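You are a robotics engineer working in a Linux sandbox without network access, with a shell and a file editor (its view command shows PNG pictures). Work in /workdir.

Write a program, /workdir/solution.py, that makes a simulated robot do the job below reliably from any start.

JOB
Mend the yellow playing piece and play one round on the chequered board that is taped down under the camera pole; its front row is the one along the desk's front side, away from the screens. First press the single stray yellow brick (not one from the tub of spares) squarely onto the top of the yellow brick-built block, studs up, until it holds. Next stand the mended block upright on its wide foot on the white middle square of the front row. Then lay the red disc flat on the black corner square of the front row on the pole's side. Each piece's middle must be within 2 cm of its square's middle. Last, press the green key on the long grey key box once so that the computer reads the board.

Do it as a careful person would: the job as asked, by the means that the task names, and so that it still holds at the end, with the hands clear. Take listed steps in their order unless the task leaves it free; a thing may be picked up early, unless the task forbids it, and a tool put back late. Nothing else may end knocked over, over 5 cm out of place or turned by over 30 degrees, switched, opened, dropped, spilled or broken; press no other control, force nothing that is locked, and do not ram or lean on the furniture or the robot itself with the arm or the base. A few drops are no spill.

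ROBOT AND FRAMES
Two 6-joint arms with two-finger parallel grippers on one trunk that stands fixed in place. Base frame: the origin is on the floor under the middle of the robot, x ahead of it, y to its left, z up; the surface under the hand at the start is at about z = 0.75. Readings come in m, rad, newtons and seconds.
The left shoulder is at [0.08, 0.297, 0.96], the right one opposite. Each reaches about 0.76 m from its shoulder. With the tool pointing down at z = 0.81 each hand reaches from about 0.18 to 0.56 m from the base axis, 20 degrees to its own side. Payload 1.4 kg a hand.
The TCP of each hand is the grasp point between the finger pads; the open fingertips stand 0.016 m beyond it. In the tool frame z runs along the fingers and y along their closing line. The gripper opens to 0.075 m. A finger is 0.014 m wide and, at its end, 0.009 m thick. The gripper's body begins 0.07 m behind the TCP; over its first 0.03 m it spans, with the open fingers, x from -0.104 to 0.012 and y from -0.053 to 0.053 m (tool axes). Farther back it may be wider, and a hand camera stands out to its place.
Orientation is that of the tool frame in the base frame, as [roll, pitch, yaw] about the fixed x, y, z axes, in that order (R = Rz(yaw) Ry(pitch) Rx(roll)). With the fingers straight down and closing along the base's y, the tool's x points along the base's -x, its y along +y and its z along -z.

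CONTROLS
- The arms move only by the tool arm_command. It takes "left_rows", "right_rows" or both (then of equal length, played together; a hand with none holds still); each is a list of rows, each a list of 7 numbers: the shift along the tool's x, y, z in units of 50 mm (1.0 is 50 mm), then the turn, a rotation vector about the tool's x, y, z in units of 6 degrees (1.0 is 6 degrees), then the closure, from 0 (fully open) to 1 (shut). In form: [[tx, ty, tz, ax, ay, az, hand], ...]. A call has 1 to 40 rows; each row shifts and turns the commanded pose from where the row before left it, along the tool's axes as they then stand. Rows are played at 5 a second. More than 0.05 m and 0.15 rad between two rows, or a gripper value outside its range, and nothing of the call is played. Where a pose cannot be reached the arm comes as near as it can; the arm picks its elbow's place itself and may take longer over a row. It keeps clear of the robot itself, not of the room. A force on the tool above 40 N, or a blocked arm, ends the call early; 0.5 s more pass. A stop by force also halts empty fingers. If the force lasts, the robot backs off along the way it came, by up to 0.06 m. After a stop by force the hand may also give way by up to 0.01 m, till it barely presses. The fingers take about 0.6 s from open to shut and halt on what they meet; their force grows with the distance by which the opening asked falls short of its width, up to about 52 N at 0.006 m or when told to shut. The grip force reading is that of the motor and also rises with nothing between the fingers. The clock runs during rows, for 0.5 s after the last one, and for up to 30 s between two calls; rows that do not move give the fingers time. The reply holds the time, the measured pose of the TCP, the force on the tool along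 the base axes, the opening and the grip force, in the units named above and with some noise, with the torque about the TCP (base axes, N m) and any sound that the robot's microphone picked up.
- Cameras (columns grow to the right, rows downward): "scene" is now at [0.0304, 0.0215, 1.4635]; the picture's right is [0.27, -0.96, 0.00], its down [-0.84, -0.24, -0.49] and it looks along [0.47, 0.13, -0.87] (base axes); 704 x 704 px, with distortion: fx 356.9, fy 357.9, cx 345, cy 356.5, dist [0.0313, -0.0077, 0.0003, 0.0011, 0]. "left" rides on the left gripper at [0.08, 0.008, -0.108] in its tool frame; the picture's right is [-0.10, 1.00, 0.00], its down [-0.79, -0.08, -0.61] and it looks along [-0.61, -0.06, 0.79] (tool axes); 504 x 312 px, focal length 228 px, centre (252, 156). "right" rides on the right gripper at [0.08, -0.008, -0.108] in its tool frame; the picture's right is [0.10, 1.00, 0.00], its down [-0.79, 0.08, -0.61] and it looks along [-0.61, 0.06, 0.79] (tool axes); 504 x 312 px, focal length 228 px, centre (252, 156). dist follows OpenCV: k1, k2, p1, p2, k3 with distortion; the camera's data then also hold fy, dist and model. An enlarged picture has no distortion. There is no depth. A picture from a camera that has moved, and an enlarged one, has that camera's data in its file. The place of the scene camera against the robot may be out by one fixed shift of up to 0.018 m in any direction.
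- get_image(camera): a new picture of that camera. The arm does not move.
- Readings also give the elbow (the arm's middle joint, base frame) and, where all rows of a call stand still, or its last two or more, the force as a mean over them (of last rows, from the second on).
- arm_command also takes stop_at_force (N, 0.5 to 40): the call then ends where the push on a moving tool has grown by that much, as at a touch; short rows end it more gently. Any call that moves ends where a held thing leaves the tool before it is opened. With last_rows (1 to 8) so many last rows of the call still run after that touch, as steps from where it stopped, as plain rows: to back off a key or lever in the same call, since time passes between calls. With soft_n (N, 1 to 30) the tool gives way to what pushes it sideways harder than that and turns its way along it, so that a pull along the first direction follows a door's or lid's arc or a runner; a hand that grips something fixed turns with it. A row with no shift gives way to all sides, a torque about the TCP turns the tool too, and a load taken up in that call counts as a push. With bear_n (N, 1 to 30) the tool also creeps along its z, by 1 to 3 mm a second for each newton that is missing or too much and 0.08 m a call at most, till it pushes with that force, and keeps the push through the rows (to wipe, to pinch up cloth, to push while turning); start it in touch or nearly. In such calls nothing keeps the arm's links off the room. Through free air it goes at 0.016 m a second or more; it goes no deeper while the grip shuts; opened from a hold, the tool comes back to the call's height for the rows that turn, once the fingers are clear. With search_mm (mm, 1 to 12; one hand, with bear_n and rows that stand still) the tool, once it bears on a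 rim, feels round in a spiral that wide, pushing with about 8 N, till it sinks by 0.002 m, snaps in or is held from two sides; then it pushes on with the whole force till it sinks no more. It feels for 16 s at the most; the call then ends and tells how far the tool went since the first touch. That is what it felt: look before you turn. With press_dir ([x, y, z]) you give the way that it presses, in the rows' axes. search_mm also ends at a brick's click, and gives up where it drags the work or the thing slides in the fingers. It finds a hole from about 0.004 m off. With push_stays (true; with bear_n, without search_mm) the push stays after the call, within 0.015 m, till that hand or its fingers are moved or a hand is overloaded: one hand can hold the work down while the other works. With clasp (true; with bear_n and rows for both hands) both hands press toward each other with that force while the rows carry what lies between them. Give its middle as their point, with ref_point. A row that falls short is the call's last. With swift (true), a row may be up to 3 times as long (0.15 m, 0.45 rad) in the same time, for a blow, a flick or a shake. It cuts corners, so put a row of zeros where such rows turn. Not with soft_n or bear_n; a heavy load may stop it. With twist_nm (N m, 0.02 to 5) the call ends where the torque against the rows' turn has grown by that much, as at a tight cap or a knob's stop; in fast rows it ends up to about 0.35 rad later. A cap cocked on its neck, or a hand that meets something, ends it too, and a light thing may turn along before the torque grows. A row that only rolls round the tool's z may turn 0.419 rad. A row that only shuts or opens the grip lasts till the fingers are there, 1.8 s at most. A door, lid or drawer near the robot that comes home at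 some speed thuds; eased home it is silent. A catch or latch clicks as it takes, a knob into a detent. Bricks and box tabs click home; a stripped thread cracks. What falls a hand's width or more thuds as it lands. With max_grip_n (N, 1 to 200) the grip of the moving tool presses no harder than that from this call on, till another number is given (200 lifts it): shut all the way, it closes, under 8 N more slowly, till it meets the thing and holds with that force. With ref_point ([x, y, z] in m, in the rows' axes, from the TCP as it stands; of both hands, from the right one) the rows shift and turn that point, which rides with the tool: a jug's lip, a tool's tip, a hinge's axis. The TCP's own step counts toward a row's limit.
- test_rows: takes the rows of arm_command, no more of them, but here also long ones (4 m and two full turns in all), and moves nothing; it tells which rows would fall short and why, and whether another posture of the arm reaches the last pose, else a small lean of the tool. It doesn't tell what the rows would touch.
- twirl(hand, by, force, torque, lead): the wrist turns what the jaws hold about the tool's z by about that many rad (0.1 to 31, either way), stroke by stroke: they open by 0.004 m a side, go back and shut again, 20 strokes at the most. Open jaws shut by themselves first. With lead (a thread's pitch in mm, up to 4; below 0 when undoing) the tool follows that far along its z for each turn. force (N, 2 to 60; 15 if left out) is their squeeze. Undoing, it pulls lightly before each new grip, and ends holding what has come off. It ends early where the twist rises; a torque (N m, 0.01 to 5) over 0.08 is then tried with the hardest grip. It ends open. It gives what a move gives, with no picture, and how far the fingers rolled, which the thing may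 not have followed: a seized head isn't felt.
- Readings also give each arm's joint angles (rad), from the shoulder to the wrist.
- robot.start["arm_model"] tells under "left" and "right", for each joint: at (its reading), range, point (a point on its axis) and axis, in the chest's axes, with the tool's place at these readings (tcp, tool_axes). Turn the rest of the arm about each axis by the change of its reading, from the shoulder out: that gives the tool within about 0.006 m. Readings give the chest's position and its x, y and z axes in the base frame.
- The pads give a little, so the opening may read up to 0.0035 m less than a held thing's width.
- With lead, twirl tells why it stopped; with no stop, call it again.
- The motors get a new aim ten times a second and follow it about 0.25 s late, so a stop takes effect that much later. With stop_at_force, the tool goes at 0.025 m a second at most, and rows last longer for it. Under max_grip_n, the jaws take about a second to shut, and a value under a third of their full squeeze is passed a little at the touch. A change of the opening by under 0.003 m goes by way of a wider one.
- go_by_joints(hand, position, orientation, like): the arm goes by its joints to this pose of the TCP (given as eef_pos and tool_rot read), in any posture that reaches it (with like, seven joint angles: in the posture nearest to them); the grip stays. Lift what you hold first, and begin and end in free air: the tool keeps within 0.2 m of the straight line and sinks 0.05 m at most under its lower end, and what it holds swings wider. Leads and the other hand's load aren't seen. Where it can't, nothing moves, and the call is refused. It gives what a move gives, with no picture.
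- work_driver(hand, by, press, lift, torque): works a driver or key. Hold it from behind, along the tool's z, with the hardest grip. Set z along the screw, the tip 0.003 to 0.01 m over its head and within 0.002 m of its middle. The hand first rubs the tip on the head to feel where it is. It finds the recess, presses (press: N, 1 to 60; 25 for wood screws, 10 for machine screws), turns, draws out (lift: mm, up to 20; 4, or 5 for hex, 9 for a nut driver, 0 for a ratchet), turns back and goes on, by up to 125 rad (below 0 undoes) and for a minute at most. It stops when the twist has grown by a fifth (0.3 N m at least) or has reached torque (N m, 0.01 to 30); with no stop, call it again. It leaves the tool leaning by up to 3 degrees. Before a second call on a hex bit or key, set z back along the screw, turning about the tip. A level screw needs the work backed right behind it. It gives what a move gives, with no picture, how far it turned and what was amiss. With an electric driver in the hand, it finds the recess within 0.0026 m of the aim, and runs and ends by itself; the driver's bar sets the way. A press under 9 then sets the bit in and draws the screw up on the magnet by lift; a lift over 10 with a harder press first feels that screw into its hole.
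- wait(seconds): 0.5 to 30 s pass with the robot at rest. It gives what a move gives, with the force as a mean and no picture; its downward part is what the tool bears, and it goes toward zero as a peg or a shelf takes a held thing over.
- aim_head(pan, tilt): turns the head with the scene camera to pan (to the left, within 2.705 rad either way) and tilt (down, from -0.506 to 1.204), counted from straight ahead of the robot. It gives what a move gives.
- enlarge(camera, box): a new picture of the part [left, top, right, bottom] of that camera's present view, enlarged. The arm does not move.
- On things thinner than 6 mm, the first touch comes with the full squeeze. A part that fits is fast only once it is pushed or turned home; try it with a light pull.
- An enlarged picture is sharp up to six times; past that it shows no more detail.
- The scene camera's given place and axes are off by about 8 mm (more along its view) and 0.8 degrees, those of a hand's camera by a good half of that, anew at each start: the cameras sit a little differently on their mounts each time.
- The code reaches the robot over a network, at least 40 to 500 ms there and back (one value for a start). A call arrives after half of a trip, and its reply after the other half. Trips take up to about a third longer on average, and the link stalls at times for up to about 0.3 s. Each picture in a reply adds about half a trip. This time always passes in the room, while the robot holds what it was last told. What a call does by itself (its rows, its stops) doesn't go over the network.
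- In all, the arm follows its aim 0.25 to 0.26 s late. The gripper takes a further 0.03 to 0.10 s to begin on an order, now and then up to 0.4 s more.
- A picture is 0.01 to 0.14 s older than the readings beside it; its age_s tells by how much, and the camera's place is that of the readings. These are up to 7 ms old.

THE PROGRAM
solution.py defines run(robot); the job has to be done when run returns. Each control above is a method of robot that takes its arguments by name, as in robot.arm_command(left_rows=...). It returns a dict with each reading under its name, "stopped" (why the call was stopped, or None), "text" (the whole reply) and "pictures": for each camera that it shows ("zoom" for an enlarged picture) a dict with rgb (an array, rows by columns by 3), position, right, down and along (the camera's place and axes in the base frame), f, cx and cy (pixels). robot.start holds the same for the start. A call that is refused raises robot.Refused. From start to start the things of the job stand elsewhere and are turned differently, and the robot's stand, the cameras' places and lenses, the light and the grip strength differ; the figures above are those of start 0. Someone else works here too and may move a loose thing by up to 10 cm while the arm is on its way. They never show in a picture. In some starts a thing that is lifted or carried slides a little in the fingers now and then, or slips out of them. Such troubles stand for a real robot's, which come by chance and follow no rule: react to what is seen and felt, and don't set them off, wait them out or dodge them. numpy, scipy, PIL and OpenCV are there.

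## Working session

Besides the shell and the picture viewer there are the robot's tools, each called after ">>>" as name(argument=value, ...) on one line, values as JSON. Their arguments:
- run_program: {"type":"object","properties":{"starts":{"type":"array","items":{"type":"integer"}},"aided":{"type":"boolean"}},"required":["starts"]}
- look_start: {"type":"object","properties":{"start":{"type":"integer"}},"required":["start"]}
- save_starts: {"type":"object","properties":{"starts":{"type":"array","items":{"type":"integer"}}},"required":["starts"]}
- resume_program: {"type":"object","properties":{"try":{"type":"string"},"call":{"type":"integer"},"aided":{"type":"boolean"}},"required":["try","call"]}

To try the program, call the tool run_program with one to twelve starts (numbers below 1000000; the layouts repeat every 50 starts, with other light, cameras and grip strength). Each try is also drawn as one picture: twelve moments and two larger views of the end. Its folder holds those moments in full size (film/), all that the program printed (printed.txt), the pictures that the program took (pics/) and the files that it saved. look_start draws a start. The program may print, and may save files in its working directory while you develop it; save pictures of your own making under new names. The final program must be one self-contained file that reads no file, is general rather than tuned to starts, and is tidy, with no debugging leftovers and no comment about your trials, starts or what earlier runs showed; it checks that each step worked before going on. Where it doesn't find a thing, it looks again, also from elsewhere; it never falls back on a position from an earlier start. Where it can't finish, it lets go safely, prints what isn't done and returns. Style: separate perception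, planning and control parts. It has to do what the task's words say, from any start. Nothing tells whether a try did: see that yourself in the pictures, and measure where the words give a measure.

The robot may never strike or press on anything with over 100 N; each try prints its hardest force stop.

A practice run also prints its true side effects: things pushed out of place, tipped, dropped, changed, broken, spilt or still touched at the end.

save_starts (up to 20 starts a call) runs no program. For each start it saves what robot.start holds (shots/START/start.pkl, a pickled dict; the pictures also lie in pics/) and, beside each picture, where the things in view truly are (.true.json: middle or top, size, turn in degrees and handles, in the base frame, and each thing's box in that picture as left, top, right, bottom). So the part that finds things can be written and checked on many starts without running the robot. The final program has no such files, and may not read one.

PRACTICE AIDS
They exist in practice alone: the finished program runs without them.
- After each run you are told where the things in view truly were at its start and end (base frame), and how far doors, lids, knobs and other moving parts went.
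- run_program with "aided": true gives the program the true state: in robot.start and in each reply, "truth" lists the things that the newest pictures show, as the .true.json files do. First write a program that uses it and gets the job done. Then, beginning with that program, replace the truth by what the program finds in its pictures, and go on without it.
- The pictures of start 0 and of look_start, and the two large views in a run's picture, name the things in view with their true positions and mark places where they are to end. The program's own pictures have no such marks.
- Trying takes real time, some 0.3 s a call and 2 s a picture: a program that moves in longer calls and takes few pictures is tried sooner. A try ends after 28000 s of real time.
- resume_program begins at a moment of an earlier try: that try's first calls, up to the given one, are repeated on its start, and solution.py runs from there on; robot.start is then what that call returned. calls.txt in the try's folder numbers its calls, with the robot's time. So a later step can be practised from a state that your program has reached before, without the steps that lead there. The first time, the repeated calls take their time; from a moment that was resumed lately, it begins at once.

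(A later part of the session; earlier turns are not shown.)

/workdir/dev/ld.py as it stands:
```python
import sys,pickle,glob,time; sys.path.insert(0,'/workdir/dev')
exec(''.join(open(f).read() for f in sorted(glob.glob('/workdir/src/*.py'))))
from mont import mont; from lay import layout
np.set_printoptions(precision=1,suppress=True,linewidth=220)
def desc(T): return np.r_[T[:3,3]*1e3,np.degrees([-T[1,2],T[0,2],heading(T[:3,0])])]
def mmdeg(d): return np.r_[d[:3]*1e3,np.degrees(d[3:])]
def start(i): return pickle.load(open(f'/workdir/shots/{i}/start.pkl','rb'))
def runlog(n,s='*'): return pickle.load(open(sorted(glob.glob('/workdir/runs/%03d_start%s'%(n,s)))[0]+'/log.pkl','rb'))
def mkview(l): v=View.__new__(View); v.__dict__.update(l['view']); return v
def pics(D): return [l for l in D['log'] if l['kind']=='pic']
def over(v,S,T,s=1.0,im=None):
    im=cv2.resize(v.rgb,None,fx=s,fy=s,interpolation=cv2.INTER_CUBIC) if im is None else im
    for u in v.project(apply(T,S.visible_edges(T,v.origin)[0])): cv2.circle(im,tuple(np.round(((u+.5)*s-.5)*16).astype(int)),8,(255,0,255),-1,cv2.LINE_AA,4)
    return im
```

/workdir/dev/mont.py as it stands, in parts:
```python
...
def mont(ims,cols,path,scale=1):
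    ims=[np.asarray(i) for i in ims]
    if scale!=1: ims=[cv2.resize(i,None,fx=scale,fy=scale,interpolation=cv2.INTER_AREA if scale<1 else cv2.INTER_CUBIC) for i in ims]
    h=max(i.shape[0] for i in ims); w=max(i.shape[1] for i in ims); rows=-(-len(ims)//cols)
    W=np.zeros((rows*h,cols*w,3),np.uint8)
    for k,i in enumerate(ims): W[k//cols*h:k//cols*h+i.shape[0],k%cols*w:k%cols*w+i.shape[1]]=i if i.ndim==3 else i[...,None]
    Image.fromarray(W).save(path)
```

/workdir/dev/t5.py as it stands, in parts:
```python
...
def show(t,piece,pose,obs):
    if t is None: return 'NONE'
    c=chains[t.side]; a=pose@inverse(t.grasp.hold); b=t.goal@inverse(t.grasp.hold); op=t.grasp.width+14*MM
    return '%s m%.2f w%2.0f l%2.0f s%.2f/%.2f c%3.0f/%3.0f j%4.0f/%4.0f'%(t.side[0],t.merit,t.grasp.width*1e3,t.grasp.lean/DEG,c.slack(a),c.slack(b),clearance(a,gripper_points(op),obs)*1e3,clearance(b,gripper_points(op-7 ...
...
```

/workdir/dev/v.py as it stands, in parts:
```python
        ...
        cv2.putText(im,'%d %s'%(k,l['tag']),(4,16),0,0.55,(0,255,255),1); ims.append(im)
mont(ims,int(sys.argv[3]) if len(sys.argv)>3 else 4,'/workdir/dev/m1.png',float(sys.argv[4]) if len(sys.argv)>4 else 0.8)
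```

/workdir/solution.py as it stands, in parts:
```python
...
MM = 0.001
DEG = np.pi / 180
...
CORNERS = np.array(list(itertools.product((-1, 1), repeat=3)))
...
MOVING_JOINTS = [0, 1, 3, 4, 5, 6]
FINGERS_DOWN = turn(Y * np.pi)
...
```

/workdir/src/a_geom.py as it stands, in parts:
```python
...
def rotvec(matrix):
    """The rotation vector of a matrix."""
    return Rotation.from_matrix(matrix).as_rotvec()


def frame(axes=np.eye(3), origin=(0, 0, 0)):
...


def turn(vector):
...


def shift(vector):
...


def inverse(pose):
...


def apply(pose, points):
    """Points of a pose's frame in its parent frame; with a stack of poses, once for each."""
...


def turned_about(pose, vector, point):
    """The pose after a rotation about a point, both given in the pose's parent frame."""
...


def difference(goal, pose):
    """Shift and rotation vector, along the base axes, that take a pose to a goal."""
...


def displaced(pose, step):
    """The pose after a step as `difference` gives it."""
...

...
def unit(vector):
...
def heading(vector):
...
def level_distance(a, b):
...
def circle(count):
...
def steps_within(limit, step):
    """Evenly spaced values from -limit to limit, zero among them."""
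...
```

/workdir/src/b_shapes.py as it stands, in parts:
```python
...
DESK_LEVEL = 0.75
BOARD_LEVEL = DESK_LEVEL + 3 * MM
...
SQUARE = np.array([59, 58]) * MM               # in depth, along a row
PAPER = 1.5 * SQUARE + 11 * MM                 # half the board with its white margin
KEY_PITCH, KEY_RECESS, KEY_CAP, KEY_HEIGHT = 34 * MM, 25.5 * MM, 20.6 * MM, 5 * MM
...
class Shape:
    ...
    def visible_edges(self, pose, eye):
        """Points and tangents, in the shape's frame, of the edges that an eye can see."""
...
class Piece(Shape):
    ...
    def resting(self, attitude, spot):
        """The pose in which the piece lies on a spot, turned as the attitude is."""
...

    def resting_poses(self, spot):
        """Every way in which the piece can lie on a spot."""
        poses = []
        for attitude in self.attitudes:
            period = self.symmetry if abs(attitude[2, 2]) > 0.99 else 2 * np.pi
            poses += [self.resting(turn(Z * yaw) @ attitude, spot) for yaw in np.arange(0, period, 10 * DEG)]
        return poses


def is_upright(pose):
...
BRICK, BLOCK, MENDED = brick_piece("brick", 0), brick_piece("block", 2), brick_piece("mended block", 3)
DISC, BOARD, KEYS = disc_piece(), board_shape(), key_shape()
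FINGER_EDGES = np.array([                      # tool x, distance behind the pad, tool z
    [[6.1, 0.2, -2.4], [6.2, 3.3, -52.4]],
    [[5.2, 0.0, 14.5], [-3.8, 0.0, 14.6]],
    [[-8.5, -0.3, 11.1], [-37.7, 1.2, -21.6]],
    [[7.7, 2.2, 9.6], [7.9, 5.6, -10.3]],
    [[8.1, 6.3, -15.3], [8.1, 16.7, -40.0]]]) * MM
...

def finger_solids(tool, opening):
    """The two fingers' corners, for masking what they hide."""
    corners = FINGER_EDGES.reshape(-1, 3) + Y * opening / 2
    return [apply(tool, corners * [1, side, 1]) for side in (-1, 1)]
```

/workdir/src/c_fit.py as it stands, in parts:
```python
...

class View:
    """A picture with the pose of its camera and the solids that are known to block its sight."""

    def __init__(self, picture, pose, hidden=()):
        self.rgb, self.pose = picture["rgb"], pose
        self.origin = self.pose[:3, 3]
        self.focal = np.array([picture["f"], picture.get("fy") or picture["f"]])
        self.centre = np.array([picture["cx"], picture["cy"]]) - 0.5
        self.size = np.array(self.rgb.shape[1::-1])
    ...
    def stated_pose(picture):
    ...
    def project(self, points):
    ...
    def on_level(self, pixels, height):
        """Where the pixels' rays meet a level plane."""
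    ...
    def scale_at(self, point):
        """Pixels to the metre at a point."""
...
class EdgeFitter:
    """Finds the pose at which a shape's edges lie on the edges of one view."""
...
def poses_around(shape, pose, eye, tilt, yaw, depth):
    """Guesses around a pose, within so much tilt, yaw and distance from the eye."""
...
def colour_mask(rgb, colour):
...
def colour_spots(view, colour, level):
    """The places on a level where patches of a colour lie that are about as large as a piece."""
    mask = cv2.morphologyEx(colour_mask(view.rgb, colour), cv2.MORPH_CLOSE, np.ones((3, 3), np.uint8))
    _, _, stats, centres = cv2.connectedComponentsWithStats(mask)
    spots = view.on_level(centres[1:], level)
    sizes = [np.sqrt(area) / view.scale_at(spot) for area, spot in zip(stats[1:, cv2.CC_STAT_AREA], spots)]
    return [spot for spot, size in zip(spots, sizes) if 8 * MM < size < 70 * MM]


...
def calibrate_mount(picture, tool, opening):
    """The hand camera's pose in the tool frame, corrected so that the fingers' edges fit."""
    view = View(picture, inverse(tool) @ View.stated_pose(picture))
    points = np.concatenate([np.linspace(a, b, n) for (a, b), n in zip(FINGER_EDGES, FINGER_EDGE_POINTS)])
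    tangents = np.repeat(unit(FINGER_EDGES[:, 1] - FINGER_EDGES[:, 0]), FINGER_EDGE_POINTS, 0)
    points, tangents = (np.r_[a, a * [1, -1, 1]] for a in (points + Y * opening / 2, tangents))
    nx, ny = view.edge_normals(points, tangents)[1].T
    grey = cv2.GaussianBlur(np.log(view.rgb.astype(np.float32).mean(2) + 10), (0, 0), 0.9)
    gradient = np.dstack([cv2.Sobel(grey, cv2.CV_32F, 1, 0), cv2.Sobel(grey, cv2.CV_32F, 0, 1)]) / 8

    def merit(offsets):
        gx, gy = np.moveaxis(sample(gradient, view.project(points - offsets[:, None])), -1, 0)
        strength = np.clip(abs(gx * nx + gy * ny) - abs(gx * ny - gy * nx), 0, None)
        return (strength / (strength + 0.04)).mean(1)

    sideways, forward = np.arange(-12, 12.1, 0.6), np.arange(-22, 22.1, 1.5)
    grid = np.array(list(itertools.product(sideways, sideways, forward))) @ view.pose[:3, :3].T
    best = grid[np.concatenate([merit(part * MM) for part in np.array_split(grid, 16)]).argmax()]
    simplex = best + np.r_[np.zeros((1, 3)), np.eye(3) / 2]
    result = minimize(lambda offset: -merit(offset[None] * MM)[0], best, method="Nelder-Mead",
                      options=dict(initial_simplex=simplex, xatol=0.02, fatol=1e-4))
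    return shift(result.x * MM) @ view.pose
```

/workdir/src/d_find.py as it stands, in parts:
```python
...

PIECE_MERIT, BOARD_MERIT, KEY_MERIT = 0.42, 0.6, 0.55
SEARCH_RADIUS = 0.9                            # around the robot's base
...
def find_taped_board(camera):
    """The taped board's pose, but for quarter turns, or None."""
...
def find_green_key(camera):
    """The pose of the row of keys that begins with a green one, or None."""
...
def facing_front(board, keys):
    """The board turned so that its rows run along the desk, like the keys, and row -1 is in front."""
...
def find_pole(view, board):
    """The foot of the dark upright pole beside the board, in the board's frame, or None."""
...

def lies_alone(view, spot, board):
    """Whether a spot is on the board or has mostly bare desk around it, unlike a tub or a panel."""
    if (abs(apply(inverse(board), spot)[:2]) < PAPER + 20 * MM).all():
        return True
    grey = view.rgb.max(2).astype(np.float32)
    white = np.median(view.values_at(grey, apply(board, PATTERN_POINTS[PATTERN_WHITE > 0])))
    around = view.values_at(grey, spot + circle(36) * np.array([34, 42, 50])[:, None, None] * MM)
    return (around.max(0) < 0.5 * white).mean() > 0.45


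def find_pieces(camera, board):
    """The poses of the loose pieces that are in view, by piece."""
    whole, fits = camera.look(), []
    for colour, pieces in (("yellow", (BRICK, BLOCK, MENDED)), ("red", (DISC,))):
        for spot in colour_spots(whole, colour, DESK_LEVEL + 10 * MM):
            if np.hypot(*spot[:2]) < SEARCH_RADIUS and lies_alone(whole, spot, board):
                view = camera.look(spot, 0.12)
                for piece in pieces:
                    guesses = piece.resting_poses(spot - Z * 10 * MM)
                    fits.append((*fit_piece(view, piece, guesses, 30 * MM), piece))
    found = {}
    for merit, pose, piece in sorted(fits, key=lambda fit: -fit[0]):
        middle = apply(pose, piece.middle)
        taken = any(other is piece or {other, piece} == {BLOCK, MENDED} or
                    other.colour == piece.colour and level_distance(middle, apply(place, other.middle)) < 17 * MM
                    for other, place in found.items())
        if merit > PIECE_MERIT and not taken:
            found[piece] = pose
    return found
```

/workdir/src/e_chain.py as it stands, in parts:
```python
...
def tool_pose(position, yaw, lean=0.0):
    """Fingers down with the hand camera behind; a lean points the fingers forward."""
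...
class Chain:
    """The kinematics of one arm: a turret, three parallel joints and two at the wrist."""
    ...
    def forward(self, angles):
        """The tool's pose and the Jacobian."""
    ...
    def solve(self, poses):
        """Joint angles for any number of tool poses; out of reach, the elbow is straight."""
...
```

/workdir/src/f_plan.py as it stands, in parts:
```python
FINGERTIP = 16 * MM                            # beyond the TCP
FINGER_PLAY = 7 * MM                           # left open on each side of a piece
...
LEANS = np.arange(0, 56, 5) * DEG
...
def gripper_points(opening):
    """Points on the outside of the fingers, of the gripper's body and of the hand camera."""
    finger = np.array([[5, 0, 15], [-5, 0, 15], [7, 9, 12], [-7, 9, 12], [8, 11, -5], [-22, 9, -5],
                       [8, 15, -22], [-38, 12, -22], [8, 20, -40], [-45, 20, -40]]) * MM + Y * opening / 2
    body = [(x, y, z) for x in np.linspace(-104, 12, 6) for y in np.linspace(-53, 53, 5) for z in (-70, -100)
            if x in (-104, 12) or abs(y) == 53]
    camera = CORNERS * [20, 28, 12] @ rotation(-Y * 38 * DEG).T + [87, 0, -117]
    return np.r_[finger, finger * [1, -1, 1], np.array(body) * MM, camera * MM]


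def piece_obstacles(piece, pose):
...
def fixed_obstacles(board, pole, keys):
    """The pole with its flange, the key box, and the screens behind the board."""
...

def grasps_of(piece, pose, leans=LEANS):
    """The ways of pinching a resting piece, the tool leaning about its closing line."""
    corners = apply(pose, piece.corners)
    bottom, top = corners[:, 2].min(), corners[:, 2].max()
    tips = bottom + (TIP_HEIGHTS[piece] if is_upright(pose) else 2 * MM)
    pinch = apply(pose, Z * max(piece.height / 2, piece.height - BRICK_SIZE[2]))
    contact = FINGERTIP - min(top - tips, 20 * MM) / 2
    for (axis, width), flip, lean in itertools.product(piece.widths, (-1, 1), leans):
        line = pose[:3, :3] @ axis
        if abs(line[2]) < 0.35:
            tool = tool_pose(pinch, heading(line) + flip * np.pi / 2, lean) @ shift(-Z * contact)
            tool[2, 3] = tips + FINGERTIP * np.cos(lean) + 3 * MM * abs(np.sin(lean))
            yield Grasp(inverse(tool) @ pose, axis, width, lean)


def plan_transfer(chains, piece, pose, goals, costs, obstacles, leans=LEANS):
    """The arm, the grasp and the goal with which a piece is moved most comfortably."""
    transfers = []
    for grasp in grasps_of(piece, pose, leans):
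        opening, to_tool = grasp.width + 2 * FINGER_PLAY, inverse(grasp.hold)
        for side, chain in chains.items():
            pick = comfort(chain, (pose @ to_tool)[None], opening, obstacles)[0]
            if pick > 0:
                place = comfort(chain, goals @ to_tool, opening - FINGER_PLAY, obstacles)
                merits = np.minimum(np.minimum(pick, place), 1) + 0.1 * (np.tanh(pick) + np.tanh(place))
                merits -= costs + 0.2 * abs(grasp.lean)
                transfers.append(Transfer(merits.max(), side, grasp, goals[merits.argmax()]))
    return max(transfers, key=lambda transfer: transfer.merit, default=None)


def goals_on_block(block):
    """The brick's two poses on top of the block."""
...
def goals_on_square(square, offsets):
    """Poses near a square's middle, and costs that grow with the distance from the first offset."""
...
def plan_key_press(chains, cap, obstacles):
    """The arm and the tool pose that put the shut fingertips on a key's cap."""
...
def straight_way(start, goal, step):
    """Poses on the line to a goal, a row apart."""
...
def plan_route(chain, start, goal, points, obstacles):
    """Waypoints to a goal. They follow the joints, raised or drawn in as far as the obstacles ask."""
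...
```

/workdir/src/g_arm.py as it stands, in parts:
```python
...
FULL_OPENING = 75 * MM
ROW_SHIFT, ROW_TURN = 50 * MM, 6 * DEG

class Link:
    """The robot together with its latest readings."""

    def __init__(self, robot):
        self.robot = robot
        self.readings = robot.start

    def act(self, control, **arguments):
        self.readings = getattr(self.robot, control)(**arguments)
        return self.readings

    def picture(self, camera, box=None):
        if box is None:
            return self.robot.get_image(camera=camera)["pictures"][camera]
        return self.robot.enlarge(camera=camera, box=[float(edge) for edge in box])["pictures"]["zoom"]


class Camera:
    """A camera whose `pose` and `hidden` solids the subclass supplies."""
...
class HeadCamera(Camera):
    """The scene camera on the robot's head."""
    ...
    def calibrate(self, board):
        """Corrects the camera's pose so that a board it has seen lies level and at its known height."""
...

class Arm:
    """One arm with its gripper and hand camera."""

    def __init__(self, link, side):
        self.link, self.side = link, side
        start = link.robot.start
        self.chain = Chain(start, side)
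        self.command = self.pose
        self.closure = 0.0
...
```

```bash
cd /workdir; python3 - <<'E'
s=open('src/f_plan.py').read()
s=s.replace("""    body = [(x, y, z) for x in np.linspace(-104, 12, 6) for y in np.linspace(-53, 53, 5) for z in (-70, -100)
            if x in (-104, 12) or abs(y) == 53]
""","""    body = list(itertools.product(np.linspace(-104, 12, 6), np.linspace(-53, 53, 5), (-70, -100)))
""")
s=s.replace('''def plan_transfer(chains, piece, pose, goals, costs, obstacles, leans=LEANS):
    """The arm, the grasp and the goal with which a piece is moved most comfortably."""
    transfers = []
    for grasp in grasps_of(piece, pose, leans):''','''def plan_transfer(chains, piece, pose, goals, costs, obstacles, goal_obstacles):
    """The arm, the grasp and the goal with which a piece is moved most comfortably."""
    transfers = []
    for grasp in grasps_of(piece, pose):''').replace("opening - FINGER_PLAY, obstacles)","opening - FINGER_PLAY, goal_obstacles)").replace("def grasps_of(piece, pose, leans=LEANS):","def grasps_of(piece, pose):").replace("(-1, 1), leans)","(-1, 1), LEANS)")
open('src/f_plan.py','w').write(s)

s=open('src/b_shapes.py').read()
s=s.replace('''    def resting_poses(self, spot):''','''    def settled(self, pose, spot):
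        """The resting pose on a spot that is nearest to a measured pose."""
        down = max((attitude[2, :3] for attitude in self.attitudes), key=lambda axis: abs(axis @ pose[2, :3]))
        mirrored = [attitude[2, :3] * [side, side, 1] for attitude in self.attitudes for side in (1, -1)]
        up = pose[:3, :3] @ max(mirrored, key=lambda axis: axis @ pose[2, :3])
        return self.resting(turn(np.cross(up, Z)) @ frame(pose[:3, :3]), spot)

    def resting_poses(self, spot):''').replace('''        down = max((attitude[2, :3] for attitude in self.attitudes), key=lambda axis: abs(axis @ pose[2, :3]))
''','')
s=s.replace('''def finger_solids(tool, opening):
    """The two fingers' corners, for masking what they hide."""
    corners = FINGER_EDGES.reshape(-1, 3) + Y * opening / 2
    return [apply(tool, corners * [1, side, 1]) for side in (-1, 1)]
''','''def gripper_solids(tool, opening):
    """The corners of the two fingers and of the body behind them, for masking what they hide."""
    finger = np.r_[FINGER_EDGES.reshape(-1, 3), [[-45 * MM, 18 * MM, -52 * MM]]] + Y * opening / 2
    body = (CORNERS * [55, 53, 20] + [-47, 0, -75]) * MM
    return [apply(tool, solid) for solid in (finger, finger * [1, -1, 1], body)]
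''')
open('src/b_shapes.py','w').write(s)

s=open('src/c_fit.py').read()
s=s.replace("mask = cv2.morphologyEx(colour_mask(view.rgb, colour), cv2.MORPH_CLOSE, np.ones((3, 3), np.uint8))","mask = cv2.morphologyEx(colour_mask(view.rgb, colour) * (view.open > 0), cv2.MORPH_CLOSE, np.ones((3, 3)))")
open('src/c_fit.py','w').write(s)

s=open('src/d_find.py').read()
s=s.replace('''                    guesses = piece.resting_poses(spot - Z * 10 * MM)
                    fits.append((*fit_piece(view, piece, guesses, 30 * MM), piece))
''','''                    merit, pose = fit_piece(view, piece, piece.resting_poses(spot - Z * 10 * MM), 30 * MM)
                    fits.append((merit, piece, put_on_desk(view, piece, pose, board)))
''').replace("for merit, pose, piece in sorted","for merit, piece, pose in sorted")
s=s.replace('''def lies_alone(view, spot, board):
    """Whether a spot is on the board or has mostly bare desk around it, unlike a tub or a panel."""
    if (abs(apply(inverse(board), spot)[:2]) < PAPER + 20 * MM).all():
''','''def is_on_board(spot, board):
    return (abs(apply(inverse(board), spot)[:2]) < PAPER + 20 * MM).all()


def put_on_desk(view, piece, pose, board):
    """The pose moved along the line of sight until the piece rests on the desk or the board."""
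    middle = apply(pose, piece.middle)
    level = BOARD_LEVEL if is_on_board(middle, board) else DESK_LEVEL
    height = apply(piece.settled(pose, np.zeros(3)), piece.middle)[2]
    return piece.settled(pose, view.on_level(view.project(middle), level + height) - Z * height)


def lies_alone(view, spot, board):
    """Whether a spot is on the board or has mostly bare desk around it, unlike a tub or a panel."""
    if is_on_board(spot, board):
''')
s+='''

def sight_piece(camera, piece, expected, hidden=()):
    """A piece's pose as a hand camera sees it within some centimetres of a rough pose, or None."""
    middle = apply(expected, piece.middle)
    spots = colour_spots(camera.look(hidden=hidden), piece.colour, middle[2])
    for spot in sorted(spots, key=lambda spot: level_distance(spot, middle)):
        if level_distance(spot, middle) < 70 * MM:
            view = camera.look(spot, 0.1, hidden)
            guesses = [shift(spot - middle + unit(spot - view.origin) * depth) @ turned_about(expected, Z * yaw, middle)
                       for yaw in steps_within(min(20 * DEG, piece.symmetry), 10 * DEG)
                       for depth in steps_within(20 * MM, 10 * MM)]
            merit, pose = fit_piece(view, piece, guesses, 20 * MM, tilt=4 * DEG, depth=5 * MM)
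            if merit > PIECE_MERIT:
                return pose
    return None


def track_piece(camera, piece, expected, hidden=(), radius=8 * MM):
    """A piece's pose as a hand camera sees it close to where it was last seen, or None."""
    view = camera.look(apply(expected, piece.middle), close_span(piece), hidden)
    merit, pose = fit_piece(view, piece, [expected], radius, tilt=3 * DEG, depth=4 * MM)
    return pose if merit > PIECE_MERIT else None


def close_span(piece):
    """How much an enlarged picture has to show for a piece to fit in with a margin."""
    return np.linalg.norm(np.ptp(piece.corners, axis=0)) + 8 * MM


def gauge_hold(camera, tool, piece, grasp):
    """How a piece sits in the fingers, as its pose in the tool frame, or None if it is not seen there."""
    expected = tool @ grasp.hold
    edges = EdgeFitter(camera.look(apply(expected, piece.middle), close_span(piece)))
    pinch = apply(tool, Z * 10 * MM)
    near, far = ([turned_about(expected, tool[:3, 1] * angle, pinch) for angle in steps_within(limit, 3 * DEG)]
                 for limit in (6 * DEG, 45 * DEG))
    score, pose = edges.search(piece, near, 3 * MM)
    if score < 0.75:
        score, pose = max((score + 0.03, pose), edges.search(piece, far, 12 * MM), key=lambda fit: fit[0])
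    hold = inverse(tool) @ pose
    line = hold[:3, :3] @ grasp.axis
    hold = turned_about(hold, np.cross(line, Y * np.sign(line[1])), apply(hold, piece.middle))
    return hold if score > HELD_MERIT else None


def sight_keys(camera, expected):
    """The pose of the row of keys as a hand camera sees it near a rough pose, or None."""
    cap = apply(expected, Z * KEY_HEIGHT)
    for spot in colour_spots(camera.look(), "green", cap[2]):
        if level_distance(spot, cap) < 70 * MM:
            view = camera.look(spot + expected[:3, 0] * KEY_PITCH / 2, 0.12)
            guesses = poses_around(KEYS, shift(spot - cap) @ expected, view.origin, 4 * DEG, 6 * DEG, 24 * MM)
            merit, keys = EdgeFitter(view).search(KEYS, guesses, 5 * MM)
            if merit > KEY_MERIT:
                return keys
    return None
'''
s=s.replace("PIECE_MERIT, BOARD_MERIT, KEY_MERIT = 0.42, 0.6, 0.55","PIECE_MERIT, HELD_MERIT, BOARD_MERIT, KEY_MERIT = 0.42, 0.5, 0.6, 0.55      # least merits of a true fit")
open('src/d_find.py','w').write(s)

s=open('src/g_arm.py').read()
s=s[:s.index('class Arm:')]
s=s.replace('''class Link:''','''class Setback(Exception):
    """A step went wrong; after a fresh look it can be tried again."""


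def required(value, complaint):
    if value is None:
        raise Setback(complaint)
    return value


class Link:''')
s+='''class HandCamera(Camera):
    """The camera on a gripper, its mount calibrated against the fingers."""

    def __init__(self, arm):
        super().__init__(arm.link, arm.side)
        self.arm = arm
        self.mount = calibrate_mount(self.lens, arm.pose, arm.opening)

    @property
    def pose(self):
        return self.arm.pose @ self.mount

    @property
    def hidden(self):
        return gripper_solids(self.arm.pose, self.arm.opening)


class Arm:
    """One arm with its gripper and hand camera."""

    def __init__(self, link, side):
        self.link, self.side = link, side
        self.chain = Chain(link.robot.start, side)
        self.command, self.closure = self.pose, 0.0
        self.camera = HandCamera(self)
        self.free_lag, self.free_force = 0.0, 0.0

    def _reading(self, name):
        return np.array(self.link.readings[f"{self.side}_{name}"], float)

    @property
    def pose(self):
        return frame(Rotation.from_euler("xyz", self._reading("tool_rot")).as_matrix(), self._reading("eef_pos"))

    @property
    def opening(self):
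        return float(self._reading("opening"))

    @property
    def jacobian(self):
        return self.chain.forward(self._reading("joint angles")[MOVING_JOINTS])[1]

    @property
    def lag(self):
        """How far the tool stands above its command."""
        return self.pose[2, 3] - self.command[2, 3]

    @property
    def force(self):
        """The upward force on the tool, with the joints' friction in it."""
        averaged = f"{self.side}_mean force" in self.link.readings
        return self._reading("mean force" if averaged else "wrist_force")[2]

    def follow(self, poses, opening=None, **options):
        """Plays one row to each pose."""
        if opening is not None:
            self.closure = float(np.clip(1 - opening / FULL_OPENING, 0, 1))
        for first in range(0, len(poses), 40):
            rows = []
            for pose in poses[first:first + 40]:
                step = inverse(self.command) @ pose
                rows.append([*(step[:3, 3] / ROW_SHIFT), *(rotvec(step[:3, :3]) / ROW_TURN), self.closure])
                self.command = pose
            reply = self.link.act("arm_command", **{f"{self.side}_rows": np.array(rows).tolist()}, **options)
            if reply["stopped"]:
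                self.command = self.pose
                raise Setback(reply["stopped"])

    def move(self, *goals, step=25 * MM, **options):
        """Goes in straight lines from goal to goal and comes to rest."""
        poses = [self.command]
        for goal in goals:
            poses += straight_way(poses[-1], goal, step)
        self.follow(poses[1:] + poses[-1:] * 2, **options)

    def travel(self, goal, obstacles, load=np.zeros((0, 3)), **options):
        """Goes to a goal, keeping the gripper and the corners of its load clear of the obstacles."""
        points = np.r_[gripper_points(self.opening), load]
        self.move(*plan_route(self.chain, self.command, goal, points, obstacles), step=35 * MM, **options)

    def rise(self, height, step=15 * MM):
        self.move(shift(Z * height) @ self.command, step=step)

    def set_opening(self, opening, **options):
        self.follow([self.command] * 2, opening=opening, **options)

    def run_in(self, goal, tolerance=2 * MM, tries=2):
        """Comes to rest on a goal, every joint arriving from the same side as in a move straight down.
        The joints' friction then leaves a steady lag, which the command makes up for."""
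        self.move(displaced(goal, difference(self.command, self.pose)) , step=15 * MM)
        rates = np.linalg.solve(self.jacobian, np.r_[-Z, 0, 0, 0])
        sides = np.where(abs(rates) > 0.3, np.sign(rates), 1)
        retreat = -self.jacobian @ (rates * 6 * MM + sides * [0.012, 0.02, 0.02, 0.016, 0.014, 0.016])
        retreat[2] = max(retreat[2], 6 * MM)
        for _ in range(tries):
            aim = displaced(goal, difference(self.command, self.pose))
            self.move(*(displaced(aim, retreat * share) for share in (1, 1, 0.6, 0.3, 0.1, 0)))
            miss = difference(goal, self.pose)
            if np.linalg.norm(miss[:3]) < tolerance and np.linalg.norm(miss[3:]) < 10 * tolerance:
                break
        self.free_lag, self.free_force = self.lag, self.force

    def touch_down(self, gap, limit=16 * MM):
        """After a run-in, sinks by the gap and then by small steps until something holds the tool up."""
        self.rise(-gap, step=3 * MM)
        for _ in np.arange(0, limit, 2 * MM):
            if self.lag - self.free_lag > 2.5 * MM:
                return
            self.rise(-2 * MM)
        raise Setback("the hand met nothing on its way down")

    def press(self, force):
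        """Pushes straight down with a force, by stretching the joints' springs no other way."""
        for _ in range(int(force)):
            missing = force - (self.force - self.free_force)
            if missing < 0.6:
                return
            jacobian = self.jacobian
            torques = jacobian.T @ np.r_[-Z * min(missing, 2.7), 0, 0, 0]
            self.move(displaced(self.command, jacobian @ (torques / JOINT_STIFFNESS)), step=3 * MM)
'''
s=s.replace("self.pose)) , step","self.pose)), step")
open('src/g_arm.py','w').write(s)
E
cat > src/h_job.py <<'E'


LOOK_HEIGHT, CARRY_HEIGHT = 60 * MM, 35 * MM
FIRM_GRIP, GENTLE_GRIP = 200, 20                               # N
BRICK_FORCES, KEY_FORCE = (11, 13, 15, 16.5), 7                # N; bricks come apart under much more


class Carrier:
    """Picks up one piece with one arm, carries it and sets it down."""

    def __init__(self, arm, piece, grasp):
        self.arm, self.piece, self.grasp = arm, piece, grasp
        self.origin = None

    @property
    def pose(self):
        """The pose of the piece in the fingers."""
        return self.arm.pose @ self.grasp.hold

    @property
    def holding(self):
        return self.origin is not None and self.arm.opening > self.grasp.width - 5 * MM

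    def tool_for(self, pose):
        return pose @ inverse(self.grasp.hold)

    def pick_up(self, pose, obstacles):
        arm, piece, camera = self.arm, self.piece, self.arm.camera
        missing, up = f"the {piece.name} is not where it was", pose[2, :3]
        gap = apply(pose, piece.corners)[:, 2].max() - apply(self.tool_for(pose), Z * FINGERTIP)[2] + 7 * MM
        arm.travel(shift(Z * LOOK_HEIGHT) @ self.tool_for(pose), obstacles, opening=self.grasp.width + 2 * FINGER_PLAY)
        pose = required(sight_piece(camera, piece, pose), missing)
        arm.move(shift(Z * LOOK_HEIGHT) @ self.tool_for(pose))
        for _ in range(3):
            arm.run_in(self.tool_for(pose @ shift(up * gap)), 1.5 * MM)
            pose = required(track_piece(camera, piece, pose), missing)
            offset = (inverse(pose) @ self.pose)[:3, 3]
            if np.linalg.norm(np.cross(offset, up)) < 2.5 * MM:
                break
        arm.rise(-offset @ up, step=5 * MM)
        pose = required(track_piece(camera, piece, pose), missing)
        arm.rise(-max((inverse(pose) @ self.pose)[:3, 3] @ up, 0))
        arm.set_opening(0, max_grip_n=FIRM_GRIP if piece is BRICK else GENTLE_GRIP)
        if abs(arm.opening - self.grasp.width) > 5 * MM:
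            raise Setback(f"the fingers missed the {piece.name}")
        self.origin = pose
        arm.rise(CARRY_HEIGHT, step=10 * MM)
        self.check_hold()

    def check_hold(self):
        """Measures anew how the piece sits in the fingers, where it may have slid."""
        if not self.holding:
            raise Setback(f"the {self.piece.name} slipped out of the fingers")
        hold = gauge_hold(self.arm.camera, self.arm.pose, self.piece, self.grasp)
        self.grasp = self.grasp._replace(hold=required(hold, f"the {self.piece.name} is askew in the fingers"))

    def carry_over(self, goal, obstacles, height=CARRY_HEIGHT):
        self.arm.travel(shift(Z * height) @ self.tool_for(goal), obstacles, apply(self.grasp.hold, self.piece.corners))
        self.check_hold()

    def set_down(self, goal):
        self.arm.run_in(self.tool_for(shift(Z * 6 * MM) @ goal))
        self.arm.touch_down(self.pose[2, 3] - goal[2, 3])
        self.release()

    def release(self):
        self.origin = None
        self.arm.set_opening(self.grasp.width + FINGER_PLAY)
        self.arm.rise(LOOK_HEIGHT, step=10 * MM)

    def put_back(self, obstacles):
        """Sets a piece that is still held down where it came from."""
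        self.arm.rise(20 * MM)
        if self.holding:
            above = shift(Z * 45 * MM) @ self.tool_for(self.origin)
            self.arm.travel(above, obstacles, apply(self.grasp.hold, self.piece.corners))
            self.arm.run_in(above, tries=1)
            self.arm.touch_down(0, limit=70 * MM)
        self.release()


def seat_brick(carrier, block, seat):
    """Lowers the held brick until its tubes sit on the block's studs; returns the block's pose."""
    arm = carrier.arm

    def look():
        pose = required(track_piece(arm.camera, BLOCK, block, BRICK.placed(carrier.pose)), "the block is not in sight")
        return pose, (inverse(pose @ seat) @ carrier.pose)[:3, 3]

    for _ in range(8):
        arm.run_in(carrier.tool_for(block @ seat @ shift(Z * 4 * MM)), 0.8 * MM, 3)
        carrier.check_hold()
        block, offset = look()
        if np.hypot(*offset[:2]) < 1.1 * MM:
            arm.rise(-offset[2] - 4 * MM, step=2 * MM)
            block, offset = look()
            if np.hypot(*offset[:2]) < 1.1 * MM and offset[2] < 0.8 * MM:
                return block
            arm.rise(10 * MM)
    raise Setback("the brick does not sit on the studs")


def press_brick_on(carrier, block, seat):
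    """Presses the held brick on, a little harder each time, until lifting it lifts the block."""
    arm = carrier.arm
    for force in BRICK_FORCES:
        block = seat_brick(carrier, block, seat)
        seated = arm.command
        arm.press(force)
        arm.move(seated, step=8 * MM)
        arm.move(shift(Z * 18 * MM) @ arm.pose, step=5 * MM)
        carrier.check_hold()
        seen = track_piece(arm.camera, BLOCK, shift(Z * 6 * MM) @ block, BRICK.placed(carrier.pose), 12 * MM)
        seen = required(seen, "the block is not in sight")
        if (inverse(seen @ seat) @ carrier.pose)[2, 3] < 2 * MM:
            carrier.set_down(block @ seat)
            return
        block = seen
    raise Setback("the brick does not hold")


VIEWPOINTS = [(0.0, 1.0, 0.38), (0.5, 0.95, 0.38), (-0.5, 0.95, 0.38), (0.0, 1.2, 0.25)]   # pan, tilt, hands' y
PLACING_TOLERANCE = 14 * MM
MOST_STEPS = 16


class Job:
    """Looks at the desk, does the first step that is still open, and looks again."""

    def __init__(self, robot):
        self.link = Link(robot)
        self.head = HeadCamera(self.link)
        self.arms = {side: Arm(self.link, side) for side in ("left", "right")}
        self.chains = {side: arm.chain for side, arm in self.arms.items()}
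        self.board = self.pole = self.keys = self.carrier = None
        self.pieces = {}
        self.brick_holds = self.key_pressed = False

    def obstacles(self, *left_out):
        fixed = [] if self.pole is None else fixed_obstacles(self.board, self.pole, self.keys)
        return fixed + [box for piece, pose in self.pieces.items() if piece not in left_out
                        for box in piece_obstacles(piece, pose)]

    def park(self, aside=VIEWPOINTS[0][2]):
        """Takes both hands up and out of the head camera's way."""
        for arm in self.arms.values():
            side = np.sign(arm.chain.turret[1])
            goal = tool_pose([0.26, side * aside, 0.97], np.arctan2(side * aside - arm.chain.turret[1], 0.2))
            if np.linalg.norm(difference(goal, arm.command)) > 0.01:
                arm.travel(goal, self.obstacles())

    def search(self, find, complaint):
        """What `find` gives from the first viewpoint at which it gives anything."""
        for pan, tilt, aside in VIEWPOINTS:
            self.park(aside)
            self.head.aim(pan, tilt)
            found = find()
            if found is not None:
                return found
        raise Setback(complaint)

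    def survey(self):
        """Finds the board, its front row, the pole and the green key."""
        board = self.head.calibrate(self.search(lambda: find_taped_board(self.head), "the taped board was not found"))
        self.keys = self.search(lambda: find_green_key(self.head), "the green key was not found")
        self.board = facing_front(board, self.keys)
        self.pole = self.search(lambda: find_pole(self.head.look(), self.board), "the camera pole was not found")

    def inspect(self):
        """Finds the loose pieces as they lie now."""
        found = {}

        def all_pieces():
            found.update(find_pieces(self.head, self.board))
            if BRICK in found and BLOCK in found:
                found.pop(MENDED, None)
            elif MENDED in found:
                found.pop(BLOCK, None)
                found.pop(BRICK, None)
            return found if DISC in found and (MENDED in found or {BRICK, BLOCK} <= found.keys()) else None

        self.pieces = self.search(all_pieces, "not all of the pieces were found")
        self.brick_holds &= MENDED in self.pieces
        if MENDED in self.pieces and not self.brick_holds:
            block = self.pieces.pop(MENDED)
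            self.pieces.update({BLOCK: block, BRICK: block @ shift(Z * BLOCK.height)})

    def square(self, piece):
        """The middle of the square in the front row on which a piece belongs."""
        column = np.sign(self.pole[1]) if piece is DISC else 0
        return self.board @ shift([-SQUARE[0], column * SQUARE[1], 0])

    def is_placed(self, piece):
        pose = self.pieces[piece]
        return is_upright(pose) and level_distance(pose[:3, 3], self.square(piece)[:3, 3]) < PLACING_TOLERANCE

    def start_transfer(self, piece, goals, costs, *landing_on):
        """Plans a piece's way to one of the goals and picks it up; returns that goal."""
        pose = self.pieces[piece]
        plan = plan_transfer(self.chains, piece, pose, goals, costs, self.obstacles(piece),
                             self.obstacles(piece, *landing_on))
        required(plan, f"the {piece.name} is out of reach")
        self.carrier = Carrier(self.arms[plan.side], piece, plan.grasp)
        self.carrier.pick_up(pose, self.obstacles())
        return plan.goal

    def mend(self):
        block = self.pieces[BLOCK]
        seat = inverse(block) @ self.start_transfer(BRICK, *goals_on_block(block), BLOCK)
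        carrier = self.carrier
        beyond = -unit(carrier.tool_for(block @ seat)[:3, 0] * [1, 1, 0]) * 10 * MM
        carrier.carry_over(shift(beyond) @ block @ seat, self.obstacles(BRICK), 25 * MM)
        block = required(sight_piece(carrier.arm.camera, BLOCK, block, BRICK.placed(carrier.pose)),
                         "the block is not where it was")
        carrier.arm.move(carrier.tool_for(block @ seat @ shift(Z * 20 * MM)))
        block = required(track_piece(carrier.arm.camera, BLOCK, block, BRICK.placed(carrier.pose)),
                         "the block is not where it was")
        press_brick_on(carrier, block, seat)
        self.brick_holds = True

    def place(self, piece):
        apart = np.sign(self.pole[1]) * Y * (1 if piece is DISC else -1)
        offsets = np.array([3 * apart, 3 * apart - 6 * X, 6 * apart]) * MM
        goal = self.start_transfer(piece, *goals_on_square(self.square(piece), offsets))
        carrier, on_board, board = self.carrier, inverse(self.board) @ goal, self.board
        carrier.carry_over(goal, self.obstacles(piece))
        for spread in (15 * MM, 4 * MM):
            merit, board = fit_board(carrier.arm.camera.look(hidden=piece.placed(carrier.pose)), board, spread)
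            if merit < BOARD_MERIT:
                raise Setback("the hand camera does not see the board")
            carrier.arm.move(carrier.tool_for(shift(Z * 25 * MM) @ board @ on_board))
        carrier.check_hold()
        carrier.set_down(board @ on_board)

    def press_key(self):
        self.keys = keys = self.search(lambda: find_green_key(self.head), "the green key was not found")
        obstacles = self.obstacles()
        merit, side, tool = plan_key_press(self.chains, apply(keys, Z * KEY_HEIGHT), obstacles[:2] + obstacles[3:])
        if merit < 0:
            raise Setback("the green key is out of reach")
        arm, on_keys = self.arms[side], inverse(keys) @ tool
        arm.travel(shift(Z * LOOK_HEIGHT) @ tool, obstacles, opening=0, max_grip_n=GENTLE_GRIP)
        for height in (30 * MM, 10 * MM):
            keys = required(sight_keys(arm.camera, keys), "the green key is not where it was")
            arm.run_in(keys @ shift(Z * height) @ on_keys)
        keys = required(sight_keys(arm.camera, keys), "the green key is not where it was")
        offset = (inverse(keys) @ arm.pose - on_keys)[:3, 3]
        if np.hypot(*offset[:2]) > 4 * MM:
            raise Setback("the fingertips are not over the green key")
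        self.key_pressed = True
        arm.touch_down(offset[2] + 2 * MM)
        arm.press(KEY_FORCE)
        arm.rise(LOOK_HEIGHT + 20 * MM, step=10 * MM)

    def open_steps(self):
        """The steps that are not done, each with the call that does it."""
        placed = {piece: piece in self.pieces and self.is_placed(piece) for piece in (MENDED, DISC)}
        steps = [("press the brick onto the block", self.mend, self.brick_holds),
                 ("stand the block on its square", lambda: self.place(MENDED), placed[MENDED]),
                 ("lay the disc on its square", lambda: self.place(DISC), placed[DISC]),
                 ("press the green key", self.press_key, self.key_pressed)]
        return [(name, call) for name, call, done in steps if not done]

    def recover(self):
        """Lets go of anything held and lifts the hands off the desk."""
        if self.carrier is not None and self.carrier.origin is not None:
            self.carrier.put_back(self.obstacles(self.carrier.piece))
        for arm in self.arms.values():
            if arm.pose[2, 3] < DESK_LEVEL + 0.08:
                arm.rise(LOOK_HEIGHT)

    def work(self):
        self.survey()
        for _ in range(MOST_STEPS):
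            self.inspect()
            steps = self.open_steps()
            if not steps or self.key_pressed:
                break
            try:
                steps[0][1]()
            except Setback as setback:
                print(f"Could not {steps[0][0]}: {setback}")
                self.recover()
        self.park()


def run(robot):
    job = Job(robot)
    try:
        job.work()
    except (Setback, robot.Refused) as trouble:
        print(f"Giving up: {trouble}")
    left = [name for name, _ in job.open_steps()]
    print("Not done: " + "; ".join(left) if left else "All steps are done.")
E
cat > dev/logx.py <<'E'
# appended to the program for development only
import pickle as _pk, time as _tm, sys as _sys, builtins as _bi, traceback as _tb
np.set_printoptions(precision=1,suppress=True,linewidth=200)
LOG=[]; _F=open('trace.txt','w'); _ST={}
def tr(*a): _bi.print(*a,file=_F,flush=True)
def print(*a): _bi.print(*a); tr('PRINT',*a)
def desc(T): return np.r_[T[:3,3]*1e3,np.degrees([-T[1,2],T[0,2],heading(T[:3,0])])]
def mmdeg(d): return np.r_[d[:3]*1e3,np.degrees(d[3:])]
def _who(k=2,n=3):
    f=_sys._getframe(k); o=[]
    while f and len(o)<n:
        if f.f_code.co_name not in('follow','move','act','look','<lambda>','w','<genexpr>'): o.append(f.f_code.co_name)
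        f=f.f_back
    return '<'.join(o)
_act=Link.act
def act(self,control,**k):
    r=_act(self,control,**k); LOG.append(dict(kind='move',control=control,args=k,r={a:b for a,b in r.items() if a not in('pictures','truth','arm_model')})); _ST['n']=_ST.get('n',0)+1
    a=_sys._getframe(1).f_locals.get('self')
    if isinstance(a,Arm): tr('  m%d %s %s t%.0f'%(_ST['n'],a.side[0],_who(2,2),r['time']),a.pose[:3,3]*1e3,'lag',mmdeg(difference(a.command,a.pose))[:3],'F%.1f op%.1f'%(a.force,a.opening*1e3),r['stopped'] or '',r.get('heard') or '')
    elif r.get('heard'): tr('HEARD',r['heard'])
    if r.get('heard') or r['stopped']: _bi.print('t%.0f'%r['time'],_who(2,2),r.get('heard') or '',(r['stopped'] or '')[:80])
    return r
Link.act=act
_pic=Link.picture
def picture(self,*a): _ST['n']=_ST.get('n',0)+1; return _pic(self,*a)
Link.picture=picture
_look=Camera.look
def look(self,*a,**k):
    v=_look(self,*a,**k); d=dict(v.__dict__); d['open']=np.packbits(v.open>0); d['rgb']=cv2.imencode('.png',v.rgb)[1]
    arm=getattr(self,'arm',None)
    LOG.append(dict(kind='pic',i=sum(l['kind']=='pic' for l in LOG),cam=self.name,tag=_who(2,1),view=d,tool=arm and arm.pose,opening=arm and arm.opening,time=self.link.readings['time'],fits=[],calls=[],at=a[:2])); v.log=LOG[-1]; return v
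Camera.look=look
def _name(s): return [k for k,v in globals().items() if v is s][0]
def _note(view,shape,s,T,what):
    if hasattr(view,'log'):
        view.log['fits'].append((s,T,_name(shape),view.project(apply(T,shape.visible_edges(T,view.origin)[0])))); tr(' p%d %s %s %s %.2f'%(view.log['i'],view.log['tag'],what,_name(shape),s),desc(T))
_fp=fit_piece
def fit_piece(view,piece,*a,**k):
    _ST['in']=1; s,T=_fp(view,piece,*a,**k); _ST['in']=0; view.log['calls'].append(('fit_piece',_name(piece),a,k)); _note(view,piece,s,T,'piece'); return s,T
_fb=fit_board
def fit_board(view,*a):
    s,T=_fb(view,*a); view.log['calls'].append(('fit_board','BOARD',a,{})); _note(view,BOARD,s,T,'board'); return s,T
_search=EdgeFitter.search
def search(self,shape,*a,**k):
    s,T=_search(self,shape,*a,**k)
    if not _ST.get('in'): self.view.log['calls'].append(('search',_name(shape),a,k)); _note(self.view,shape,s,T,'edges')
    return s,T
EdgeFitter.search=search
def _wrap(name,show):
    f=globals()[name]
    def w(*a,**k):
        r=f(*a,**k); tr(name,None if r is None else show(r)); return r
    globals()[name]=w
_wrap('gauge_hold',lambda H:desc(FINGERS_DOWN@H)); _wrap('find_pole',lambda p:p*1e3); _wrap('is_taped',str)
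_wrap('find_pieces',lambda d:'; '.join('%s %s'%(p.name,desc(T)) for p,T in d.items()))
_wrap('plan_transfer',lambda t:'%s m%.2f w%.0f lean%.0f goal %s'%(t.side,t.merit,t.grasp.width*1e3,t.grasp.lean/DEG,desc(t.goal)))
_wrap('calibrate_mount',lambda T:T[:3,3]*1e3); _wrap('facing_front',desc)
_run=run
def run(robot):
    t0=_tm.process_time()
    try: _run(robot)
    except Exception: tr(_tb.format_exc()); raise
    finally: tr('cpu %.0f'%(_tm.process_time()-t0)); _pk.dump(dict(log=LOG,start=robot.start),open('log.pkl','wb'))
E
cat > dev/x4.py <<'E'

def run(robot):
    job=Job(robot); job.survey(); job.inspect()
E
cat > dev/w.py <<'E'
# python3 w.py run[:start] sel cols scale [nofits] [fullsize]: montage of logged views with fits
import pickle,sys,glob; sys.path.insert(0,'/workdir/dev'); from mont import *
ims=[]
for spec in sys.argv[1].split('+'):
  for d in sorted(glob.glob("/workdir/runs/%03d_start%s"%(int(spec.split(":")[0]),(spec.split(":")+["*"])[1]))):
    P=[l for l in pickle.load(open(d+'/log.pkl','rb'))['log'] if l['kind']=='pic']
    sel=sys.argv[2].split(',') if len(sys.argv)>2 and sys.argv[2] else None
    if sel: sel=[x for s in sel for x in ([str(i) for i in range(int(s.split('-')[0]),int(s.split('-')[1])+1)] if '-' in s else [s])]
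    for k,l in enumerate(P):
      if sel is None or l['tag'] in sel or str(k) in sel:
        im=cv2.imdecode(l['view']['rgb'],1)
        if (len(sys.argv)<=5 or sys.argv[5]=='f') and l['fits']:
            f=max(l['fits'],key=lambda f:f[0])
            for u in f[3]: cv2.circle(im,tuple(np.round(np.clip(u,-999,999)*16).astype(int)),6 if im.shape[0]<400 else 20,(0,90,255),-1,cv2.LINE_AA,4)
        if im.shape[0]>312: im=cv2.resize(im,(312,312),interpolation=cv2.INTER_AREA) if len(sys.argv)<=6 else im
        cv2.putText(im,'s%s p%d %s %s'%(d.split('start')[1],k,l['tag'][:11],' '.join('%.2f'%f[0] for f in l['fits'])),(4,16),0,0.5,(0,255,255),1); ims.append(im)
mont(ims,int(sys.argv[3]) if len(sys.argv)>3 else 4,'/workdir/dev/m1.png',float(sys.argv[4]) if len(sys.argv)>4 else 0.8)
E
python3 - <<'E'
s=open('/workdir/dev/ld.py').read()
s=s.replace("def mkview(l): v=View.__new__(View); v.__dict__.update(l['view']); return v","""def mkview(l):
    v=View.__new__(View); v.__dict__.update(l['view'])
    if v.rgb.ndim<3: v.rgb=cv2.imdecode(v.rgb,1); v.open=np.unpackbits(v.open)[:v.size.prod()].reshape(v.size[::-1]).astype(np.float32)
    if not hasattr(v,'open'): v.open=np.ones(v.size[::-1],np.float32)
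    return v""")
open('/workdir/dev/ld.py','w').write(s)
s=open('/workdir/src/c_fit.py').read()
print(s[s.index('class View'):s.index('class View')+1500])
E
cat > dev/t6.py <<'E'
exec(open('dev/ld.py').read())
class Fake:
    def __init__(s,p): s.p=p; s.pose=View.stated_pose(p); s.v=View(p,s.pose)
    def look(s,point=None,span=None):
        if point is None: return s.v
        v=s.v; half=np.clip(span*v.scale_at(point)/704,1/6,1)*352; c=v.project(point); k=352/half
        M=np.array([[k,0,351.5-k*c[0]],[0,k,351.5-k*c[1]]]); rgb=cv2.warpAffine(v.rgb,M,(704,704),flags=cv2.INTER_CUBIC)
        cc=M@np.r_[v.centre,1]+.5
        return View(dict(rgb=rgb,f=v.focal[0]*k,fy=v.focal[1]*k,cx=cc[0],cy=cc[1]),s.pose)
for i in (0,11,5,23):
    c=Fake(start(i)['pictures']['scene']); t=time.time(); b=find_taped_board(c); print(i,None if b is None else desc(b),time.time()-t); t=time.time()
    k=find_green_key(c); print(None if k is None else desc(k),time.time()-t); t=time.time()
    if b is not None: print(find_pole(c.v,b),{p.name:desc(T) for p,T in find_pieces(c,b).items()},time.time()-t)
E
sed -i 's/view = View(picture, inverse(tool) @ View.stated_pose(picture))/view = View(picture, inverse(tool) @ View.stated_pose(picture))/' src/c_fit.py; python3 dev/t6.py
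```

```text
class View:
    """A picture with the pose of its camera and the solids that are known to block its sight."""

    def __init__(self, picture, pose, hidden=()):
        self.rgb, self.pose = picture["rgb"], pose
        self.origin = self.pose[:3, 3]
        self.focal = np.array([picture["f"], picture.get("fy") or picture["f"]])
        self.centre = np.array([picture["cx"], picture["cy"]]) - 0.5
        self.size = np.array(self.rgb.shape[1::-1])
        if picture.get("dist") is not None:
            matrix = np.array([[self.focal[0], 0, self.centre[0]], [0, self.focal[1], self.centre[1]], [0, 0, 1]])
            self.rgb = cv2.undistort(self.rgb, matrix, np.array(picture["dist"], float))
        self.open = 1 - cv2.dilate(self.outline(hidden), np.ones((7, 7), np.uint8)).astype(np.float32)

    @staticmethod
    def stated_pose(picture):
        axes = np.array([picture["right"], picture["down"], picture["along"]]).T
        return frame(Rotation.from_matrix(axes).as_matrix(), picture["position"])

    def local(self, points):
        return (np.asarray(points) - self.origin) @ self.pose[:3, :3]

    def project(self, points):
        local = self.local(points)
        return local[..., :2] / np.maximum(local[..., 2:], 1e-3) * self.focal + self.centre

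    def rays(self, pixels):
        flat = (np.asarray(pixels, float) - self.centre) / self.focal
        return unit(np.concatenate([flat, np.ones_like(flat[..., :1])], -1) @ self.pose[:3, :3].T)

    def on_level(self, pix
0 [522.9 146.3 740.9  -0.9   2.   -0.2] 2.194066047668457
None 0.024618864059448242
None {'disc': array([240.4,  17.2, 750. ,  -0. ,  -0. ,   9.1]), 'mended block': array([273.5,  97.8, 790.2,  -0.1,   0.2, 124.8])} 26.638488054275513
11 None 2.510619878768921
None 0.021738767623901367
5 None 2.4066107273101807
None 0.022566795349121094
23 [677.2 113.9 757.6   0.3   1.3  -0.4] 2.4804699420928955
None 0.030817747116088867
None {} 29.346144199371338
```

```bash
cd /workdir; cat > dev/t7.py <<'E'
exec(open('dev/t6.py').read().split('for i in')[0])
import cProfile,pstats
c=Fake(start(0)['pictures']['scene']); b=find_taped_board(c)
cProfile.run('find_pieces(c,b)','/tmp/p'); pstats.Stats('/tmp/p').sort_stats('cumtime').print_stats(16)
E
python3 dev/t7.py | cut -c1-150 | tail -22; nproc; python3 -c "import cv2;print(cv2.getNumThreads(),cv2.__version__)"
```

```text
   Ordered by: cumulative time
   List reduced from 261 to 16 due to restriction <16>

   ncalls  tottime  percall  cumtime  percall filename:lineno(function)
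        1    0.000    0.000   29.558   29.558 {built-in method builtins.exec}
        1    0.000    0.000   29.558   29.558 <string>:1(<module>)
        1    0.014    0.014   29.558   29.558 <string>:665(find_pieces)
        7    0.006    0.001   29.200    4.171 <string>:499(fit_piece)
       25    0.050    0.002   19.191    0.768 <string>:411(search)
       25    1.235    0.049   11.742    0.470 <string>:401(_response_maps)
     7506    0.018    0.000    8.471    0.001 {built-in method builtins.sorted}
      656    0.004    0.000    8.452    0.013 <string>:502(<genexpr>)
      649    0.070    0.000    8.448    0.013 <string>:489(slide)
      430    8.066    0.019    8.066    0.019 {GaussianBlur}
       97    0.863    0.009    6.923    0.071 <string>:376(refine)
      649    5.906    0.009    5.906    0.009 {matchTemplate}
      674    0.414    0.001    1.953    0.003 <string>:478(_template)
      879    1.560    0.002    1.924    0.002 <string>:350(_across)
      679    0.762    0.001    1.684    0.002 <string>:355(_profiles)
    28063    1.504    0.000    1.504    0.000 {method 'reduce' of 'numpy.ufunc' objects}


2
2 4.12.0
```

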